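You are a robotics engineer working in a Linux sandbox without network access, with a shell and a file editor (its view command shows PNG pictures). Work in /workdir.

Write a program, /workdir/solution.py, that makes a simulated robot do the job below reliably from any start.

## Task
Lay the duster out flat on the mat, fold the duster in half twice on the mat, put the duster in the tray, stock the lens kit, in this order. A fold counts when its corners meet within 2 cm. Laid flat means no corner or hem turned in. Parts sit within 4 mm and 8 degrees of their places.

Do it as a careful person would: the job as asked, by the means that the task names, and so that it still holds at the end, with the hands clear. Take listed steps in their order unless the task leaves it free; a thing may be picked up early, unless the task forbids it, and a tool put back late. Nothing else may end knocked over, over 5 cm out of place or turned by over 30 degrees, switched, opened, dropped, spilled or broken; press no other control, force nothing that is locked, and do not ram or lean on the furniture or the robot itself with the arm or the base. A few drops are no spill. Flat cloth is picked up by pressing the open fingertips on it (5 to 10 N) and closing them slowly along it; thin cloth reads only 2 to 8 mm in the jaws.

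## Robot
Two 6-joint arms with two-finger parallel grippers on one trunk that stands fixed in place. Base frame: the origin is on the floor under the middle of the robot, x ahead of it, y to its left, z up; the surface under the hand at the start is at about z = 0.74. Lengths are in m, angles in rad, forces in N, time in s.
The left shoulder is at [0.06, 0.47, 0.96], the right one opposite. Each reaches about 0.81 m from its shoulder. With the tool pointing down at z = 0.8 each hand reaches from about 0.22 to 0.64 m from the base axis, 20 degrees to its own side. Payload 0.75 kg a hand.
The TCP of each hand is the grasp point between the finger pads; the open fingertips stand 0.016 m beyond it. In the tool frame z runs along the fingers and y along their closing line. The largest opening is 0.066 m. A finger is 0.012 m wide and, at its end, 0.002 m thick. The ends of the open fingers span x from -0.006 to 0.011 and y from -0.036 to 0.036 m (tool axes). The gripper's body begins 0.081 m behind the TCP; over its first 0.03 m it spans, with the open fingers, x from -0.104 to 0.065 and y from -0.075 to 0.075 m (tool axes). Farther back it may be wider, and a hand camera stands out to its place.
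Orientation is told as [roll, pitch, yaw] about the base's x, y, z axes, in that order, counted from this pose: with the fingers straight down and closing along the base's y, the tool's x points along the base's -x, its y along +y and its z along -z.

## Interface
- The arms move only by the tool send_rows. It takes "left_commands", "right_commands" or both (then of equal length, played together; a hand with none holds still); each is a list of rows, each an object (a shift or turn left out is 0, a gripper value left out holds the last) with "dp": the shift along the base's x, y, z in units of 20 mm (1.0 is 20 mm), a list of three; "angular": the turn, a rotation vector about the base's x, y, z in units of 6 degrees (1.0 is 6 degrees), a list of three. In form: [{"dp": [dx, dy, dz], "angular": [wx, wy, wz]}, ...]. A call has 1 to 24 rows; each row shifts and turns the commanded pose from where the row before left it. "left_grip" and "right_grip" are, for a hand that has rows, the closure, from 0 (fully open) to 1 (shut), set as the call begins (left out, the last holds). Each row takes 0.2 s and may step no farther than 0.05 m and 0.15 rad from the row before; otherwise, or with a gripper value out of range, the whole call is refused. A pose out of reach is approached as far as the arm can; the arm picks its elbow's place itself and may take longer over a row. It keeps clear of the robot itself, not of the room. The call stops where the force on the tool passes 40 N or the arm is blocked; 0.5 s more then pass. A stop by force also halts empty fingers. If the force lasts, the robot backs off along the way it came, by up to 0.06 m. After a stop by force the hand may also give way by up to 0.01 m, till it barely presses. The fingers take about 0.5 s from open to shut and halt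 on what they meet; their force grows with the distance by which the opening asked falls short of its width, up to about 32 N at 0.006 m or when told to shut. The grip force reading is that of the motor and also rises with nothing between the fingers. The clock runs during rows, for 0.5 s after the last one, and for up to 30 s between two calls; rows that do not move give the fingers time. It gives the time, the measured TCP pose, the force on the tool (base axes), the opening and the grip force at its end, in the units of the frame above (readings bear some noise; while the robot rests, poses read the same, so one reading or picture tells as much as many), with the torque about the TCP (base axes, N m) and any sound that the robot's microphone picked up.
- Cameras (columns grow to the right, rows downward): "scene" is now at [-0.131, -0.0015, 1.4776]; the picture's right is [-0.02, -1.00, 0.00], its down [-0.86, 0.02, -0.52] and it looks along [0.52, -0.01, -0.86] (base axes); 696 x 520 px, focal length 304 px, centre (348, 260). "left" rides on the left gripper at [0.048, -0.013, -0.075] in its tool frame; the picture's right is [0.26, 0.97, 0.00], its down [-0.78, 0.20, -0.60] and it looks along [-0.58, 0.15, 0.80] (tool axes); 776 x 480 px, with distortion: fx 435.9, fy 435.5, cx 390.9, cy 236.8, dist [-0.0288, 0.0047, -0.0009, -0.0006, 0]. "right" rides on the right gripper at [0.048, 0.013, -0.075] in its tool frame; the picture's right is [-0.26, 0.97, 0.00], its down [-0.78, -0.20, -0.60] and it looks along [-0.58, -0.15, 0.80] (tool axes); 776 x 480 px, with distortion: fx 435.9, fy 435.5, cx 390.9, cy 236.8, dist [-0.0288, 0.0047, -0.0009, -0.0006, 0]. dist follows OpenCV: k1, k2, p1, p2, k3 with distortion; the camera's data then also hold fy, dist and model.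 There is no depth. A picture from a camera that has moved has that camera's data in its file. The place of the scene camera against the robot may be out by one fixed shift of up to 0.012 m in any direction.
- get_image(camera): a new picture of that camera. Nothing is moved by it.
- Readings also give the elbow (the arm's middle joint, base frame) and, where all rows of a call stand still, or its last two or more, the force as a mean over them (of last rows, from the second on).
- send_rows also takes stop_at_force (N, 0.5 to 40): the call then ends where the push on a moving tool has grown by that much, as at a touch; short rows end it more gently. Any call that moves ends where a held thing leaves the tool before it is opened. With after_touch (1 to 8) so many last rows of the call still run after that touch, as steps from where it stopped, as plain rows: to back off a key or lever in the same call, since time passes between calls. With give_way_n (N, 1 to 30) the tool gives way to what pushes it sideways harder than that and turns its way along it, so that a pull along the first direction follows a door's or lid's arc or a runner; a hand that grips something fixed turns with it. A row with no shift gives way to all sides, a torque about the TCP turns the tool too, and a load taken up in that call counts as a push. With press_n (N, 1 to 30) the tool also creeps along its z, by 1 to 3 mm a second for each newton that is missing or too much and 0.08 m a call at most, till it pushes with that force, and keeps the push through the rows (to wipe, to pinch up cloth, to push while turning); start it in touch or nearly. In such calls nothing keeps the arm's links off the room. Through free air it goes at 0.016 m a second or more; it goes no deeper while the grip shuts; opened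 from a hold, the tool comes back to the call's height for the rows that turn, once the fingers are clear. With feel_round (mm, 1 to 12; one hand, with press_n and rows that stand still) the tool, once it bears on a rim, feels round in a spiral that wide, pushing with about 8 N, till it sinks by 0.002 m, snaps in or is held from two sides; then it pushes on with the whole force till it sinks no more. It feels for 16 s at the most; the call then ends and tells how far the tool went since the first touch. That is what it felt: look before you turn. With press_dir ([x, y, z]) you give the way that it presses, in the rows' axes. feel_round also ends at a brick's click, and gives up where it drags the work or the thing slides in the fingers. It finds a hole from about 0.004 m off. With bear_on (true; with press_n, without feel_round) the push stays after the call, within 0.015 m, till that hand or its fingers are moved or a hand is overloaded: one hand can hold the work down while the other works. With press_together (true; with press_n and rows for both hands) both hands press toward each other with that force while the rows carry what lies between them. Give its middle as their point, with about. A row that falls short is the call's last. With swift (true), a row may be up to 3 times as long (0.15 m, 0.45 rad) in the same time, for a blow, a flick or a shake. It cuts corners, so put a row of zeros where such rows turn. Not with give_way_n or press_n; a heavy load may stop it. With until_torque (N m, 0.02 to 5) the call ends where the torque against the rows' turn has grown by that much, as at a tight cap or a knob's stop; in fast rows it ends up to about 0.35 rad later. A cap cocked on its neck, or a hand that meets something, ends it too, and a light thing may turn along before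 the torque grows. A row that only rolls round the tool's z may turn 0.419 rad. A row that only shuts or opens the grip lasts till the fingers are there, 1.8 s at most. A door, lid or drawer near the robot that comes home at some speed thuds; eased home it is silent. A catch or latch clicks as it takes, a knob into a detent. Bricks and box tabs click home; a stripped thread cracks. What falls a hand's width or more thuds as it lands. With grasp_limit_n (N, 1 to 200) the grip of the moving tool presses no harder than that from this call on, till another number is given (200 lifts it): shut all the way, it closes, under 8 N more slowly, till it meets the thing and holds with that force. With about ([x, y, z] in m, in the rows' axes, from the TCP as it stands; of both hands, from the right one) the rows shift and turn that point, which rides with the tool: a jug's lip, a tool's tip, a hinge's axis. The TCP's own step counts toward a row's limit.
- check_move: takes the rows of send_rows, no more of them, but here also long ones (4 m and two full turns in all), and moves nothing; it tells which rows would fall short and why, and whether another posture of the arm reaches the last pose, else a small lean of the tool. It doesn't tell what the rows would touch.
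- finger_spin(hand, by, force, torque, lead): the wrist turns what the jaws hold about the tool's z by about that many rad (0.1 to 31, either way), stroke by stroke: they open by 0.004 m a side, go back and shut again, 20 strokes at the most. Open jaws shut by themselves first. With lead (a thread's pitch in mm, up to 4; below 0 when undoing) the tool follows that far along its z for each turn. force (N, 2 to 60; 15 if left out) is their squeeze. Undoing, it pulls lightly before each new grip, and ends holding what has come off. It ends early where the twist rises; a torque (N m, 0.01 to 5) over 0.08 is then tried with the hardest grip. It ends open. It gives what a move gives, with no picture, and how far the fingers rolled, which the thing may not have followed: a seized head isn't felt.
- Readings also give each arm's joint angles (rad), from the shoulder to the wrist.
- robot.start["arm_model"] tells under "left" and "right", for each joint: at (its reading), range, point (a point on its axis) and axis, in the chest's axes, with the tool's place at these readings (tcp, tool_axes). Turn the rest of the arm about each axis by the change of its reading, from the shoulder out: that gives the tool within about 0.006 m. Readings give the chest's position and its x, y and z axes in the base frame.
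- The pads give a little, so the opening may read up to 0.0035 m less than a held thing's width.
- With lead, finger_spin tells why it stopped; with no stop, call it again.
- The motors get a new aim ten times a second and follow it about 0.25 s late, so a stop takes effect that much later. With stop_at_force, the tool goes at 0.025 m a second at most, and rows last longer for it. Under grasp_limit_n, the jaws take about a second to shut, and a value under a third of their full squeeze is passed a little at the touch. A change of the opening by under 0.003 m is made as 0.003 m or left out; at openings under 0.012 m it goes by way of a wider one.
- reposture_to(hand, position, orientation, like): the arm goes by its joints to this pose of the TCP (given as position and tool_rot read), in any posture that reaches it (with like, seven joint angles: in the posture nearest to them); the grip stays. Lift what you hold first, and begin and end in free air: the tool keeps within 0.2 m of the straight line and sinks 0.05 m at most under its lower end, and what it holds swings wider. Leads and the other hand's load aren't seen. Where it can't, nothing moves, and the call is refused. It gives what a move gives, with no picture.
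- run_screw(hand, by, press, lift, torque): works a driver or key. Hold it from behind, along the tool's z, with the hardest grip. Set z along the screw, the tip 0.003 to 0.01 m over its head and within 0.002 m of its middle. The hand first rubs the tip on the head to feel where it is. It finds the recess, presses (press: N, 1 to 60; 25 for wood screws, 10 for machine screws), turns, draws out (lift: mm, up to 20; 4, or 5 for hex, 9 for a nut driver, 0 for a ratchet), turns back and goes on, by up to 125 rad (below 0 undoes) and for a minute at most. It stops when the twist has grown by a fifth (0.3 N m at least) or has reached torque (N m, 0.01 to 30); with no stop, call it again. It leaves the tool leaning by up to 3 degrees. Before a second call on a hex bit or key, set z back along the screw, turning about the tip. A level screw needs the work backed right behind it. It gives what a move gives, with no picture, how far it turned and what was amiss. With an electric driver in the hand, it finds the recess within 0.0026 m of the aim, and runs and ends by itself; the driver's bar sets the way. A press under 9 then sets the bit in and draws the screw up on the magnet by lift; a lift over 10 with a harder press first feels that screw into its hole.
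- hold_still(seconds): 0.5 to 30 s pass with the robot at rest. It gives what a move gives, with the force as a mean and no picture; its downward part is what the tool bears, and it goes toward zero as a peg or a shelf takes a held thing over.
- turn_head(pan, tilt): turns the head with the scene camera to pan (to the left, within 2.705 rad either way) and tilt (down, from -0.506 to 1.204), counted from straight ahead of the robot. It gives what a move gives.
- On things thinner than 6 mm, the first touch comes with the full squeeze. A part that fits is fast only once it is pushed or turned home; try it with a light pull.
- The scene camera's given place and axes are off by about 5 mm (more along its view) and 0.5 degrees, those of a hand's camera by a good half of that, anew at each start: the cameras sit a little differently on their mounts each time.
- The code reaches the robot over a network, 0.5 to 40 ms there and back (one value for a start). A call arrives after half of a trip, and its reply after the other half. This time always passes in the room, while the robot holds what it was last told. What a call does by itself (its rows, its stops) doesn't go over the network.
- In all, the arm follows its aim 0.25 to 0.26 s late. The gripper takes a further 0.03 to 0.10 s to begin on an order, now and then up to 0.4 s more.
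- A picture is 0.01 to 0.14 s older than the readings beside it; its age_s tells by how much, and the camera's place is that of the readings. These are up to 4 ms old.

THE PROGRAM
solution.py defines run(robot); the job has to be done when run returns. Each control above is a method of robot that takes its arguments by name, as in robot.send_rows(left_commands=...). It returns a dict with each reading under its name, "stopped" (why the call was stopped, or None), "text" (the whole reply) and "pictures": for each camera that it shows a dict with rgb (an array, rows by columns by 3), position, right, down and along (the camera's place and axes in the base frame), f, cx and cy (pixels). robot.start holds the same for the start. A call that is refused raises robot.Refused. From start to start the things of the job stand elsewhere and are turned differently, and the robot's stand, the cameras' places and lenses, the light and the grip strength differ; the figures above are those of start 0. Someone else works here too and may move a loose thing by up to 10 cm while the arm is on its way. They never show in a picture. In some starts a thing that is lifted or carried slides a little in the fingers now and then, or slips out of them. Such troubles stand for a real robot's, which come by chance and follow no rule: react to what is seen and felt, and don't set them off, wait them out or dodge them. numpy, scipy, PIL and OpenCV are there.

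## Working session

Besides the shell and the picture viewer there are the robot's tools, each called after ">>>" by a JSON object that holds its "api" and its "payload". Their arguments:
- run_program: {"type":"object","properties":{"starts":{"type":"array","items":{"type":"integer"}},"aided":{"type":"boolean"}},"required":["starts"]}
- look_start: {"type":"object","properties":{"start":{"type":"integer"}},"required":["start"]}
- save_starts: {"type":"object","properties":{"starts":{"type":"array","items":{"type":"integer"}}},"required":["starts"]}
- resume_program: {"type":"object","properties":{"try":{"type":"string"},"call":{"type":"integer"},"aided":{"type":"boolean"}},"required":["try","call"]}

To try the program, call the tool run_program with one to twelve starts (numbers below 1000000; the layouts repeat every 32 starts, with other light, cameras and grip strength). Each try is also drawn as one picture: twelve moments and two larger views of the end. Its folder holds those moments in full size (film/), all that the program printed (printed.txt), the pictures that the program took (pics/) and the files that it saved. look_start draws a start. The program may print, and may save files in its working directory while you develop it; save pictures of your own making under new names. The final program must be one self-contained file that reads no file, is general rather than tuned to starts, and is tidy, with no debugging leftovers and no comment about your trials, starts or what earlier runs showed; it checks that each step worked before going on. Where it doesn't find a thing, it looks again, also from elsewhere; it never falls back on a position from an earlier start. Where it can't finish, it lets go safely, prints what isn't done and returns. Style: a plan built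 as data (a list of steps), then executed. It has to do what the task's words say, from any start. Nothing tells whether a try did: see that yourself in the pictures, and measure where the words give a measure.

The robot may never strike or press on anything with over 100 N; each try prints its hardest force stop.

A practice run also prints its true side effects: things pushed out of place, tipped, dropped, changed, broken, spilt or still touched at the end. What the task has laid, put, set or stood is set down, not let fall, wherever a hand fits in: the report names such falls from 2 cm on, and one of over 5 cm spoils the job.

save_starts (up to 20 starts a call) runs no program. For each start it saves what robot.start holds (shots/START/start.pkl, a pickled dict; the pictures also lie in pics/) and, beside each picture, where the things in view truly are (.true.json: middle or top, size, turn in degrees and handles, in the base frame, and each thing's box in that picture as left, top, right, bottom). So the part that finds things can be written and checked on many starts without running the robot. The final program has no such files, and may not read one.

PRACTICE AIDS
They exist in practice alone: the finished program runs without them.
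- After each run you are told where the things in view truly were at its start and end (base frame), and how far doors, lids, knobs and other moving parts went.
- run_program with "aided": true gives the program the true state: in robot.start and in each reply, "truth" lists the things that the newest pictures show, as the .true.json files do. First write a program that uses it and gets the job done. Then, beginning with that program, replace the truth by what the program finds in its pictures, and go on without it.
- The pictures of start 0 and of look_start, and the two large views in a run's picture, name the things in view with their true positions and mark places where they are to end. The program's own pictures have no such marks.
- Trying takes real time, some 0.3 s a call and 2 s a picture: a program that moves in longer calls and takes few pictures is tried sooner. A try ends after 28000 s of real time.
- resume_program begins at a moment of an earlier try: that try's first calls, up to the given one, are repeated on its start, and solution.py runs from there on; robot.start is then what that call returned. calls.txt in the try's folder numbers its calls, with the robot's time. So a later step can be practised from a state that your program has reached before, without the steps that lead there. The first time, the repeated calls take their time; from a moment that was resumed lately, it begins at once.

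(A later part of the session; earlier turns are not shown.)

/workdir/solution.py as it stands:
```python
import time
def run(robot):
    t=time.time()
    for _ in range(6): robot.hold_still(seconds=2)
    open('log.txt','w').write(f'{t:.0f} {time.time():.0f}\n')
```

>>> {"api": "run_program", "payload": {"starts": [35], "aided": true}}

```text
start 35: the program ran to its end; ended at 15 s after 6 calls; force stops 0; side effects: none; picture: runs/090_start35/film.png
truly, at the start (base frame, m): duster middle [0.411, 0.043, 0.76], its own corners [[0.383, 0.104, 0.741], [0.418, 0.064, 0.759], [0.461, -0.078, 0.742], [0.361, 0.016, 0.746]], 20% lying open; mat top [0.463, 0.089, 0.741], turned -90.0 degrees; tray top [0.403, -0.236, 0.744], turned -90.0 degrees; lens spray bottle middle [0.622, -0.447, 0.788], turned 27.0 degrees; lens brush middle [0.629, -0.357, 0.79], turned -71.0 degrees; air blower middle [0.317, -0.422, 0.79], turned -60.0 degrees; swab tube middle [0.501, -0.386, 0.78], turned 1.0 degrees; tray middle [0.435, -0.236, 0.752], turned -90.0 degrees
truly, at the end (base frame, m): duster middle [0.411, 0.043, 0.76], its own corners [[0.383, 0.104, 0.741], [0.418, 0.064, 0.759], [0.461, -0.078, 0.742], [0.361, 0.016, 0.746]], 20% lying open; mat top [0.463, 0.089, 0.741], turned -90.0 degrees; tray top [0.403, -0.236, 0.744], turned -90.0 degrees; lens spray bottle middle [0.622, -0.447, 0.788], turned 27.0 degrees; lens brush middle [0.629, -0.357, 0.79], turned -71.0 degrees; air blower middle [0.317, -0.422, 0.79], turned -60.0 degrees; swab tube middle [0.501, -0.386, 0.78], turned 1.0 degrees; tray middle [0.435, -0.236, 0.752], turned -90.0 degrees
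```

>>> {"api": "run_program", "payload": {"starts": [37], "aided": true}}

```text
start 37: the program ran to its end; ended at 15 s after 6 calls; force stops 0; side effects: none; picture: runs/091_start37/film.png
truly, at the start (base frame, m): duster middle [0.407, 0.177, 0.761], its own corners [[0.355, 0.237, 0.741], [0.423, 0.199, 0.752], [0.508, 0.087, 0.741], [0.469, 0.187, 0.748]], 18% lying open; mat top [0.463, 0.189, 0.741], turned -90.0 degrees; tray top [0.403, -0.136, 0.744], turned -90.0 degrees; lens spray bottle middle [0.314, -0.331, 0.788], turned -83.0 degrees; lens brush middle [0.646, -0.291, 0.79], turned -87.0 degrees; air blower middle [0.58, -0.361, 0.79], turned -106.0 degrees; swab tube middle [0.619, -0.131, 0.78], turned -168.0 degrees; tray middle [0.435, -0.136, 0.752], turned -90.0 degrees
truly, at the end (base frame, m): duster middle [0.407, 0.177, 0.761], its own corners [[0.355, 0.237, 0.741], [0.423, 0.199, 0.752], [0.508, 0.087, 0.741], [0.469, 0.187, 0.748]], 18% lying open; mat top [0.463, 0.189, 0.741], turned -90.0 degrees; tray top [0.403, -0.136, 0.744], turned -90.0 degrees; lens spray bottle middle [0.314, -0.331, 0.788], turned -83.0 degrees; lens brush middle [0.646, -0.291, 0.79], turned -87.0 degrees; air blower middle [0.58, -0.361, 0.79], turned -106.0 degrees; swab tube middle [0.619, -0.131, 0.78], turned -168.0 degrees; tray middle [0.435, -0.136, 0.752], turned -90.0 degrees
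```

```bash
cd /workdir; cat runs/09[01]_*/log.txt
```

```text
1798215347 1798215358
1798215391 1798215400
```

```bash
cd /workdir; for s in 39 62; do grep -nE "^(DOWN|TROUBLE|FAILED|SHUT)" runs/083_start$s/log.txt | cut -c1-170 | tail -7; done; n=$(grep -n "^DOWN" runs/083_start62/log.txt | tail -1 | cut -d: -f1); sed -n "$((n-3)),$((n+8))p" runs/083_start62/log.txt | cut -c1-230;  n=$(grep -n "^DOWN" runs/083_start39/log.txt | tail -1 | cut -d: -f1); sed -n "$((n-3)),$((n+8))p" runs/083_start39/log.txt | cut -c1-230
```

```text
310:DOWN 228 [[0.477, 0.133, 0.741], [0.474, 0.125, 0.743], [0.464, 0.114, 0.741], [0.476, 0.108, 0.741]] 0.1186
694:SHUT 534 left 0.0097 30.8 [0.443, 0.226, 0.745] [[0.584, 0.232, 0.743], [0.309, 0.227, 0.741], [0.306, -0.085, 0.746], [0.578, -0.079, 0.741]]
696:SHUT 535 right 0.0022 9.1 [0.447, -0.062, 0.746] [[0.584, 0.232, 0.743], [0.309, 0.227, 0.741], [0.306, -0.085, 0.746], [0.578, -0.079, 0.741]]
704:DOWN 541 [[0.606, 0.121, 0.741], [0.602, 0.116, 0.743], [0.293, 0.133, 0.751], [0.3, 0.125, 0.747]] 0.2894
709:TROUBLE 546 the duster is not in sight
710:FAILED fold the duster once 748.1 546 [[34.0, 72.0, 94.0], 0.12, 1.09]
711:TROUBLE 547 the duster is not in sight
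435:DOWN 334 [[0.585, 0.246, 0.749], [0.585, 0.251, 0.745], [0.267, 0.255, 0.748], [0.273, 0.258, 0.753]] 0.2762
522:SHUT 395 right 0.0043 6.4 [0.423, 0.117, 0.747] [[0.579, 0.236, 0.747], [0.583, 0.244, 0.745], [0.267, 0.25, 0.747], [0.283, 0.251, 0.748]]
544:SHUT 410 left 0.004 3.4 [0.43, 0.242, 0.747] [[0.569, 0.247, 0.748], [0.571, 0.25, 0.748], [0.287, 0.263, 0.746], [0.301, 0.263, 0.75]]
551:DOWN 415 [[0.477, 0.25, 0.745], [0.479, 0.251, 0.744], [0.468, 0.253, 0.742], [0.463, 0.255, 0.741]] 0.1186
556:TROUBLE 420 the duster is not in sight
557:FAILED fold the duster again 566.8 420 [[29.0, 43.0, 57.0], 0.13, 1.073]
558:TROUBLE 421 the duster is not in sight
  > 413 558.0 l [0.352, 0.247, 0.783] [-90, 8, -34] F[1.4, 0.6, 0.2] w0.0018/24.4 r [0.354, 0.106, 0.771] [85, 8, 34] F[2.3, 2.3, -0.9] w0.0018/23.7  
  > 414 558.7 l [0.344, 0.246, 0.78] [-90, 6, -33] F[1.7, -0.1, -0.8] w0.0018/23.7 r [0.344, 0.107, 0.766] [85, 8, 34] F[3.3, 4.1, -0.7] w0.0018/24.5  
  > 415 559.4 l [0.34, 0.247, 0.773] [-90, 5, -33] F[1.0, -0.8, 1.3] w0.0018/23.6 r [0.334, 0.111, 0.765] [85, 8, 34] F[0.0, 0.2, 0.3] w0.0018/23.6  
DOWN 415 [[0.477, 0.25, 0.745], [0.479, 0.251, 0.744], [0.468, 0.253, 0.742], [0.463, 0.255, 0.741]] 0.1186
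  > 416 560.4 l [0.339, 0.247, 0.772] [-90, 5, -32] F[0.0, 0.5, -0.2] w0.0198/0.1 r [0.333, 0.111, 0.766] [85, 8, 34] F[0.2, -1.3, -0.7] w0.0194/0.1  
  > 417 561.5 l [0.316, 0.247, 0.779] [-90, 4, -32] F[2.5, -1.0, -2.2] w0.0198/0.1 r [0.313, 0.114, 0.775] [85, 7, 34] F[3.1, 3.6, -1.8] w0.0198/0.1  
  > 418 562.9 l [0.309, 0.246, 0.86] [-90, 3, -33] F[-0.3, 0.0, -1.5] w0.0198/0.1 r [0.314, 0.113, 0.854] [85, 8, 33] F[0.5, 0.4, -1.3] w0.0198/0.1  
  > 419 566.8 l [0.252, 0.443, 1.051] [-11, 9, 1] F[-0.4, 0.2, -2.1] w0.0198/0.1 r [0.253, -0.317, 1.08] [30, 12, 6] F[1.0, 0.9, 1.3] w0.0198/0.1  
TROUBLE 420 the duster is not in sight
FAILED fold the duster again 566.8 420 [[29.0, 43.0, 57.0], 0.13, 1.073]
TROUBLE 421 the duster is not in sight
STEP lay the duster out flat 566.8 421
  > 539 737.0 l [0.585, 0.022, 0.781] [0, 41, -7] F[1.4, -1.0, 0.4] w0.0022/6.0 r [0.301, 0.014, 0.778] [0, 10, 19] F[1.6, 3.2, -2.3] w0.0022/8.5  
  > 540 737.9 l [0.585, 0.004, 0.771] [0, 48, -13] F[-0.4, -0.2, 1.6] w0.0022/7.0 r [0.301, -0.006, 0.767] [0, 10, 20] F[1.9, 3.2, -1.5] w0.0022/8.3  
  > 541 740.3 l [0.584, 0.002, 0.764] [-1, 48, -14] F[0.0, -1.0, 5.8] w0.0022/6.6 r [0.304, -0.007, 0.769] [0, 10, 20] F[0.9, 3.5, -1.3] w0.0022/9.2  
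DOWN 541 [[0.606, 0.121, 0.741], [0.602, 0.116, 0.743], [0.293, 0.133, 0.751], [0.3, 0.125, 0.747]] 0.2894
  > 542 741.3 l [0.583, -0.0, 0.765] [-1, 47, -14] F[1.7, -0.5, 4.4] w0.0196/0.0 r [0.302, -0.007, 0.769] [0, 10, 20] F[1.4, 3.3, -1.8] w0.0202/0.0  
  > 543 742.4 l [0.583, -0.014, 0.769] [0, 47, -13] F[-4.1, 5.3, 1.8] w0.0202/0.1 r [0.303, -0.025, 0.783] [0, 10, 20] F[2.0, 3.4, -2.8] w0.0202/0.1  
  > 544 743.8 l [0.582, -0.013, 0.838] [-1, 46, -12] F[0.0, 0.3, -1.9] w0.0202/0.0 r [0.301, -0.029, 0.855] [0, 10, 20] F[-0.9, -0.5, -1.9] w0.0202/0.0  
  > 545 748.1 l [0.255, 0.441, 1.086] [-9, 12, -2] F[0.0, -0.1, 1.3] w0.0202/0.0 r [0.257, -0.321, 1.068] [30, 9, 7] F[1.2, 0.7, 1.4] w0.0202/0.1  
TROUBLE 546 the duster is not in sight
FAILED fold the duster once 748.1 546 [[34.0, 72.0, 94.0], 0.12, 1.09]
TROUBLE 547 the duster is not in sight
STEP lay the duster out flat 748.1 547
```

```bash
cd /workdir; wc -l src/*; cat build.sh; cat src/00* src/05* src/10* src/20*
```

```text
   79 src/05_dev.py
  135 src/10_geometry.py
  161 src/20_pictures.py
   54 src/25_fitting.py
  200 src/30_arms.py
  273 src/40_pinch.py
  433 src/50_spread.py
  214 src/60_fold.py
  175 src/75_kitsight.py
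  251 src/80_kit.py
   47 src/85_tray.py
   58 src/90_plan.py
 2080 total
#!/bin/bash
# usage: build.sh [extra files] : development build
cd /workdir; cat src/05_dev.py src/[1-9]*.py "$@" > solution.py; echo; echo 'run = dev(run)' >> solution.py; python3 -m py_compile solution.py && echo built
import time, pickle, traceback
import numpy as np, cv2
_T0=time.time(); _log=open('log.txt','w'); _N=[0]; TRUTH={}; _calls=[0]; MAXCALLS=[150]
def _f(x):
    if isinstance(x,np.ndarray): return np.round(x,3).tolist()
    if isinstance(x,(float,np.floating)): return round(float(x),4)
    if isinstance(x,(list,tuple)): return [_f(y) for y in x]
    if isinstance(x,dict): return {k:_f(y) for k,y in x.items()}
    return x
def log(*a): print(*[_f(x) for x in a],file=_log,flush=True)
def show(rig,hands):
    L=rig.state
    log('  >',_calls[0],L['time'],*[f"{h[0]} {_f(rig.pose(h)[:3])} {rig.pose(h)[3:].round().astype(int).tolist()} F{L[h+'_contact_force']} w{L[h+'_width']}/{L[h+'_grip_force']}" for h in hands],(L['stopped'] or '')[:100],'SHORT '+L['text'][L['text'].find('short by')-90:][:160].replace('\n',' ') if 'short by' in L['text'] else '')
def save(name,rgb,marks=(),text='',scale=1):
    im=cv2.resize(np.ascontiguousarray(rgb),None,fx=scale,fy=scale,interpolation=cv2.INTER_CUBIC)
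    for i,m in enumerate(marks):
        if np.abs(m).max()<1e4: cv2.drawMarker(im,tuple(int(round((v+0.5)*scale)) for v in m),[(255,0,255),(0,255,0),(255,0,0),(0,255,255)][i%4],0,9,1)
    if im.shape[:2]==(480,776): im=np.ascontiguousarray(im[::-1,::-1])
    cv2.putText(im,text,(2,im.shape[0]-6),0,0.5,(255,255,255))
    _N[0]+=1; cv2.imwrite(f'{name}_{_N[0]:03d}.png',im[...,::-1]); log('  pic',f'{name}_{_N[0]:03d}',text,'rt',round(time.time()-_T0))
def dump(name,obj): pickle.dump(obj,open(f'{name}_{_N[0]:03d}_{_calls[0]}.pkl','wb'))
class Spy:
    def __init__(s,r): s._r=r; s.start=r.start; s.Refused=r.Refused; s._t(r.start)
    def _t(s,o):
        for t in o.get('truth') or []: TRUTH[t['name']+('2' if t['name']=='tray' and 'top' in t else '')]=t
    def __getattr__(s,k):
        def f(**kw):
            _calls[0]+=1; assert _calls[0]<MAXCALLS[0],'too many calls'; o=getattr(s._r,k)(**kw); s._t(o); return o
        return f
def dev(fn):
    def run(robot):
        try: fn(Spy(robot))
        except Exception: log(traceback.format_exc()); print('EXC')
    return run
def own(): return np.array(TRUTH['duster']['own_corners']) if 'duster' in TRUTH else np.zeros((0,3))
def off_corner(p):
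    c=own()
    if not len(c): return None
    d=np.linalg.norm(c[:,:len(p)]-p,axis=1); return (int(d.argmin()),round(d.min()*1000))
def hp(rig,h,text=''):
    v=rig.look(h); p,a=rig.tool(h); w=rig.width(h)/2; im=v.rgb.copy()
    for c in own(): cv2.drawMarker(im,tuple(int(x) for x in np.clip(v.project(c),-999,999)),(255,0,0),0,9,1)
    save('h',np.ascontiguousarray(im[::-1,::-1][130:480,160:620]),text=f"{h[0]} {text} w{rig.width(h)*1000:.1f} {off_corner(rig.tips(h))}")
def vp(view,chart,text,marks=()):
    im=chart.rgb.copy(); t=TRUTH.get('duster')
    for i,c in enumerate(own()): cv2.circle(im,tuple(int(round(x)) for x in chart.pixels(view.on_plane(view.project(c)))),2,(255,0,0),-1)
    log('TOP',text,t and (t['own_corners'],t['lies_open'],t['top_z']))
    save('v',im,[chart.pixels(m) for m in marks],f"{text} {t and t['lies_open']}")
def _dots(v,pts,im,col):
    for q in v.project(np.array(pts)): cv2.circle(im,tuple(np.clip(q,-999,1999).round().astype(int).tolist()),1,col,-1)
def kp(v,p,foot,axis,text):
    im=(255*(v.rgb/255.)**0.7).astype(np.uint8); front,side,d,h=[a[0] for a in facing(v,foot[None],axis[None])]
    z,r,sl,_=p.slices(0.004).T; g=np.arccos(np.clip((r+sl*(h-z))/d,-1,1))
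    pts=[foot+zz*axis+rr*(np.cos(a)*front+np.sin(a)*side) for sg in (1,-1) for zz,rr,a in zip(z,r,sg*g)]
    pts+=[foot+zz*axis+rr*(np.cos(a)*front+np.sin(a)*side) for zz,rr in [(0,p.radius)]+[(b[0],b[2]) for b in p.bands] for a in np.linspace(-1.1,1.1,7)]
    _dots(v,pts,im,(0,255,0)); save('k',im,text=text); log('KP',p.name,text)
def kr(v,rack,text):
    im=v.rgb.copy(); _dots(v,placed(rack_edges(0),rack)[0],im,(255,0,255)); save('k',im,text=text); log('KR',rack,text)
def true_gap(p):
    if p.name not in TRUTH or 'tray' not in TRUTH: return None
    tr=TRUTH['tray']; yaw=tr['yaw']+90; r0=np.r_[np.array(tr['centre'][:2])+0.108*towards(yaw),RACK_TOP,yaw]; t=TRUTH[p.name]
    return ((hole_of(p,r0)-np.r_[t['centre'][:2],t['foot_top_z'][0]])*1000).round(),t['tilt']
def sv(rig,t=''): save('s',rig.look('scene').rgb[120:400,200:580],scale=1.5,text=t)
def spread_of():
    c=own()
    if not len(c): return None
    return (np.linalg.norm(c[:,None,:2]-c[:,:2],axis=2).max()*1000).round(), ((c-[*c[0,:2],TABLE])*1000).round().astype(int).tolist()
def gaps():
    c=own()
    if not len(c): return None
    d=np.linalg.norm(c[:,None,:2]-c[:,:2],axis=2); return (np.sort(d,axis=1)[:,1:].max(0)*1000).round().tolist(), TRUTH['duster']['lies_open'], TRUTH['duster']['top_z']
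def sv2(rig,t=''): save('s',rig.look('scene').rgb[0:360,170:530],text=t)
def closeups(rig,mat):
    sh=sheet_seen(rig,mat,'pre'); c=sh.corners[0]; out=[]
    for yaw,tilt in [(-90,35),(-135,35)]:
        if wrist_for('left',c,yaw,0,tilt) is None and yaw==-135: tilt=15
        v=look_closely(rig,{'left':c},{'left':(yaw,tilt)})['left']; out.append((v.rgb,v.position,v.axes,v.lens,v.distortion))
        im=v.rgb.copy(); _dots(v,own(),im,(255,0,0)); save('c',im,text=f'{yaw} {gaps()}')
    dump('close',(out,own(),sh.corners))
"""Spread the duster, fold it twice, lay it in the tray and stock the lens kit.

Lengths are in metres, angles in degrees, places in the base frame.  A hand's
pose is (x, y, z, yaw, lean_x, lean_y): the jaws close at right angles to the
heading yaw, and the fingers lean from straight down towards (lean_x, lean_y).
"""
from dataclasses import dataclass
from functools import partial
from itertools import permutations

import cv2
import numpy as np
from numpy.linalg import norm
from scipy.ndimage import gaussian_filter1d, minimum_filter1d
from scipy.optimize import least_squares
from scipy.spatial.transform import Rotation

HANDS = ("left", "right")
SIDE_OF = {"left": 1, "right": -1}
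SHOULDER = {"left": np.array([0.06, 0.47, 0.96]), "right": np.array([0.06, -0.47, 0.96])}
UPPER_ARM, FOREARM, WRIST_TO_TCP = 0.3059, 0.3, 0.2
FINGERTIP, FULL_OPENING = 0.016, 0.066
PARKED = {"left": (0.25, 0.45, 1.05, -10, 10, 0), "right": (0.25, -0.33, 1.05, 30, 9, 5)}
POSE_SCALE = np.array([1, 1, 1, 0.002, 0.002, 0.002])
UP = np.array([0.0, 0.0, 1.0])
FINGERS_DOWN = np.diag([-1.0, 1.0, -1.0])

TABLE = 0.741
MAT_HALF = np.array([0.19, 0.20])
SIDE = 0.316


class Failed(Exception):
    """A step could not be done."""


# ---------------------------------------------------------------- geometry

def unit(v):
    return np.asarray(v, float) / norm(v)


def heading(v):
    return np.degrees(np.arctan2(v[1], v[0]))


def towards(angle):
    return np.array([np.cos(np.radians(angle)), np.sin(np.radians(angle))])


def wrap(angle):
    return (angle + 180) % 360 - 180


def at(p, z):
    return np.array([p[0], p[1], z], float)


def bearing(hand, p):
    return heading((p[0] - SHOULDER[hand][0], p[1] - SHOULDER[hand][1]))


def turn(rotvec):
    return Rotation.from_rotvec(rotvec).as_matrix()


def turn_between(a, b):
    return Rotation.from_matrix(b @ a.T).as_rotvec()


def leaning(lean_x, lean_y):
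    return turn(np.radians([lean_y, -lean_x, 0]))


def tool_axes(yaw, lean_x, lean_y):
    return leaning(lean_x, lean_y) @ turn(UP * np.radians(yaw)) @ FINGERS_DOWN


def lowest_edge(axes):
    """Where the fingertips first meet the table, from the TCP."""
    return axes @ [np.interp(-axes[2, 0], [-0.15, 0.15], [-0.003, 0.0075]), 0, FINGERTIP]


def tips_at(p, z, yaw, tilt=0, lean=None):
    """The pose with the fingertips over p at height z, tilted towards the heading lean (or yaw)."""
    wrist = np.r_[yaw, tilt * towards(yaw if lean is None else lean)]
    return np.r_[at(p, z) - lowest_edge(tool_axes(*wrist)), wrist]


def posture(hand, p, axes):
    """Joint angles (rad) for a pose, and the tool's twist per radian of each joint."""
    shoulder, along = SHOULDER[hand], axes[:, 2]
    wrist = p - WRIST_TO_TCP * along
    span = wrist - shoulder
    length = np.clip(norm(span), 0.05, UPPER_ARM + FOREARM - 1e-4)
    outward = unit(at(span, 0))
    sideways = np.cross(UP, outward)
    lean = np.arctan2(span @ outward, span[2]) - np.arccos(
        (UPPER_ARM ** 2 + length ** 2 - FOREARM ** 2) / (2 * UPPER_ARM * length))
    bend = np.arccos((length ** 2 - UPPER_ARM ** 2 - FOREARM ** 2) / (2 * UPPER_ARM * FOREARM))
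    elbow = shoulder + UPPER_ARM * (outward * np.sin(lean) + UP * np.cos(lean))
    forearm = outward * np.sin(lean + bend) + UP * np.cos(lean + bend)
    hinge = unit(np.cross(forearm, along) + 1e-9)
    angles = np.array([
        np.arctan2(span[1], span[0]), lean, bend,
        np.arctan2(sideways @ along, np.cross(sideways, forearm) @ along),
        np.arccos(np.clip(forearm @ along, -1, 1)),
        np.arctan2(np.cross(hinge, axes[:, 1]) @ along, hinge @ axes[:, 1])])
    about = np.array([UP, sideways, sideways, forearm, hinge, along])
    levers = p - np.array([shoulder, shoulder, elbow, wrist, wrist, wrist])
    return angles, np.c_[about, np.cross(about, levers)].T


def reachable(hand, pose, least_bend=0.4):
    """Whether a pose keeps clear of joint limits, full stretch and a straight wrist."""
    angles, _ = posture(hand, np.asarray(pose[:3], float), tool_axes(*pose[3:]))
    roll = 2.7 if pose[2] > 0.9 else 1.5
    return bool(np.all(angles > [-1.7, -1.5, least_bend, -roll, 0.22, -2.85])
                and np.all(angles < [1.7, 1.37, 2.45, roll, 2.05, 2.85]))


def leant(pose, lean):
    """The pose with that much more lean, turned about the fingertips."""
    wrist = pose[3:] + np.r_[0, lean]
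    return np.r_[pose[:3] + FINGERTIP * (tool_axes(*pose[3:]) - tool_axes(*wrist))[:, 2], wrist]


def within_reach(hand, pose):
    """The pose with the least added lean at which it is reachable; high up, with room to spare."""
    outward = towards(bearing(hand, pose))
    for least_bend in (np.interp(pose[2], [0.83, 0.95], [0.4, 0.75]), 0.55, 0.4, 0.25):
        for extra in sorted(range(-40, 82, 2), key=abs):
            if reachable(hand, leant(pose, extra * outward), least_bend):
                return leant(pose, extra * outward)
    return pose


# ---------------------------------------------------------------- pictures

@dataclass
class View:
    """A picture with its camera; the columns of axes are right, down and along."""
    rgb: np.ndarray
    position: np.ndarray
    axes: np.ndarray
    lens: np.ndarray
    distortion: np.ndarray

    @classmethod
    def of(cls, picture):
        lens = [[picture["f"], 0, picture["cx"] - 0.5],
                [0, picture.get("fy", picture["f"]), picture["cy"] - 0.5], [0, 0, 1]]
        return cls(np.ascontiguousarray(picture["rgb"]), np.array(picture["position"], float),
                   np.column_stack([picture["right"], picture["down"], picture["along"]]),
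                   np.array(lens, float), np.array(picture.get("dist", np.zeros(5)), float))

    def moved(self, twist, pivot):
        rotation = turn(twist[:3])
        return View(self.rgb, pivot + twist[3:] + rotation @ (self.position - pivot),
                    rotation @ self.axes, self.lens, self.distortion)

    def in_frame(self, origin, axes):
        return View(self.rgb, (self.position - origin) @ axes, axes.T @ self.axes, self.lens, self.distortion)

    def project(self, points):
        local = (np.asarray(points, float) - self.position) @ self.axes
        depth = np.maximum(local[..., 2], 1e-4)
        x, y = local[..., 0] / depth, local[..., 1] / depth
        k1, k2, p1, p2, k3 = self.distortion
        r2 = np.minimum(x * x + y * y, 3)
        gain = 1 + r2 * (k1 + r2 * (k2 + r2 * k3))
        x, y = (x * gain + 2 * p1 * x * y + p2 * (r2 + 2 * x * x),
                y * gain + 2 * p2 * x * y + p1 * (r2 + 2 * y * y))
        return np.stack([x, y], -1) * self.lens.diagonal()[:2] + self.lens[:2, 2]

    def rays(self, pixels):
        pixels = np.asarray(pixels, float)
        flat = cv2.undistortPoints(pixels.reshape(-1, 1, 2), self.lens, self.distortion)
        return flat.reshape(pixels.shape) @ self.axes[:, :2].T + self.axes[:, 2]

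    def on_plane(self, pixels, z=TABLE):
        rays = self.rays(pixels)
        return self.position + rays * (z - self.position[2]) / rays[..., 2:]

    def from_above(self, centre, half, cell, z=TABLE):
        """The plane at height z round centre, as a map with +x up and +y to the left."""
        steps = half - (np.arange(round(2 * half / cell)) + 0.5) * cell
        grid = np.stack(np.broadcast_arrays(centre[0] + steps[:, None], centre[1] + steps, z), -1)
        pixels = np.clip(self.project(grid), -1e4, 1e4).astype(np.float32)
        return Map(cv2.remap(self.rgb, pixels[..., 0], pixels[..., 1], cv2.INTER_CUBIC),
                   np.asarray(centre[:2]) + half - cell / 2, cell)


@dataclass
class Map:
    rgb: np.ndarray
    origin: np.ndarray
    cell: float

    def places(self, pixels):
        return self.origin - np.asarray(pixels)[..., ::-1] * self.cell

    def pixels(self, places):
        return ((self.origin - np.asarray(places)[..., :2]) / self.cell)[..., ::-1]


def channels(rgb):
    return cv2.split(cv2.GaussianBlur(rgb, (0, 0), 0.8).astype(np.float32) + 1)


def grown(mask, size):
    return cv2.dilate(mask.astype(np.uint8), np.ones((size, size))) > 0


def opened(mask, size):
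    return cv2.morphologyEx(mask.astype(np.uint8), cv2.MORPH_OPEN, np.ones((size, size))) > 0


def largest(mask):
    count, labels, stats, _ = cv2.connectedComponentsWithStats(mask.astype(np.uint8))
    return labels == 1 + np.argmax(stats[1:, 4]) if count > 1 else mask


def pixels_of(mask):
    return np.argwhere(mask)[:, ::-1].astype(float)


def sample(mask, pixels):
    """The mask's values at these pixels; False outside the picture."""
    columns, rows = np.moveaxis(np.clip(np.round(pixels), -1, mask.shape[::-1]).astype(int) + 1, -1, 0)
    return np.pad(mask, 1)[rows, columns]


def duster_mask(rgb):
    r, g, b = channels(rgb)
    return (r - b > 0.30 * r) & (r > g) & (g > 0.62 * r) & (g - b > 0.2 * r) & (r > 50)


def yellower_than_walls(rgb):
    """The duster against the room, whose walls take on the camera's colour cast."""
    r, g, b = channels(rgb)
    yellow = (g - b) / (g + b + 20)
    warm = (r > 0.98 * g) & (g > 0.62 * r)
    return warm & (yellow > np.percentile(yellow[warm & (g > 45)], 35) + 0.12)


@dataclass
class Tip:
    """A convex corner of the cloth's outline."""
    point: np.ndarray
    outward: np.ndarray
    angle: float


def outline_of(chart, mask, spacing=0.002):
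    """The mask's outer border as evenly spaced places."""
    contours, _ = cv2.findContours(mask.astype(np.uint8), cv2.RETR_EXTERNAL, cv2.CHAIN_APPROX_NONE)
    border = chart.places(max(contours, key=len)[:, 0])
    border = gaussian_filter1d(border, 1.5, axis=0, mode="wrap")
    border = np.vstack([border, border[:1]])
    along = np.r_[0, np.cumsum(norm(np.diff(border, axis=0), axis=1))]
    even = np.arange(0, along[-1], spacing)
    return np.column_stack([np.interp(even, along, coordinate) for coordinate in border.T])


def tips_of(outline, arm=13, bluntest=140):
    """The corners of an outline, each measured between the points arm steps before and after it."""
    before, after = np.roll(outline, arm, 0) - outline, np.roll(outline, -arm, 0) - outline
    sense = np.sign(cv2.contourArea(outline.astype(np.float32), oriented=True))
    angles = sense * (heading(before.T) - heading(after.T)) % 360
    sharpest = minimum_filter1d(angles, arm + 1, mode="wrap")
    return [Tip(outline[i], -unit(unit(before[i]) + unit(after[i])), angles[i])
            for i in np.flatnonzero((angles == sharpest) & (angles < bluntest))]


def mat_mask(rgb):
    r, g, b = channels(rgb)
    return largest(opened((b > 1.08 * g) & (b > 1.3 * r) & (b > 50), 3))


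def mat_border(rgb):
    """Pixels where the mat meets the bare table."""
    r, g, b = channels(rgb)
    mat = mat_mask(rgb)
    bare = opened((g > 1.03 * b) & (g > 0.97 * r) & (g > 60), 5)
    border = mat & grown(~mat, 3) & grown(bare, 9) & ~grown(duster_mask(rgb), 17)
    pixels = pixels_of(border)
    return pixels[::max(1, len(pixels) // 150)]


def off_border(view, pixels, mat):
    """How far, in pixels, seen points are from the mat's outline."""
    points = view.on_plane(pixels)
    gap = np.max(np.abs(points[:, :2] - mat) - MAT_HALF, axis=1)
    sight = points - view.position
    return gap * view.lens[0, 0] * -sight[:, 2] / np.sum(sight ** 2, axis=1)cat: 'src/00*': No such file or directory
```

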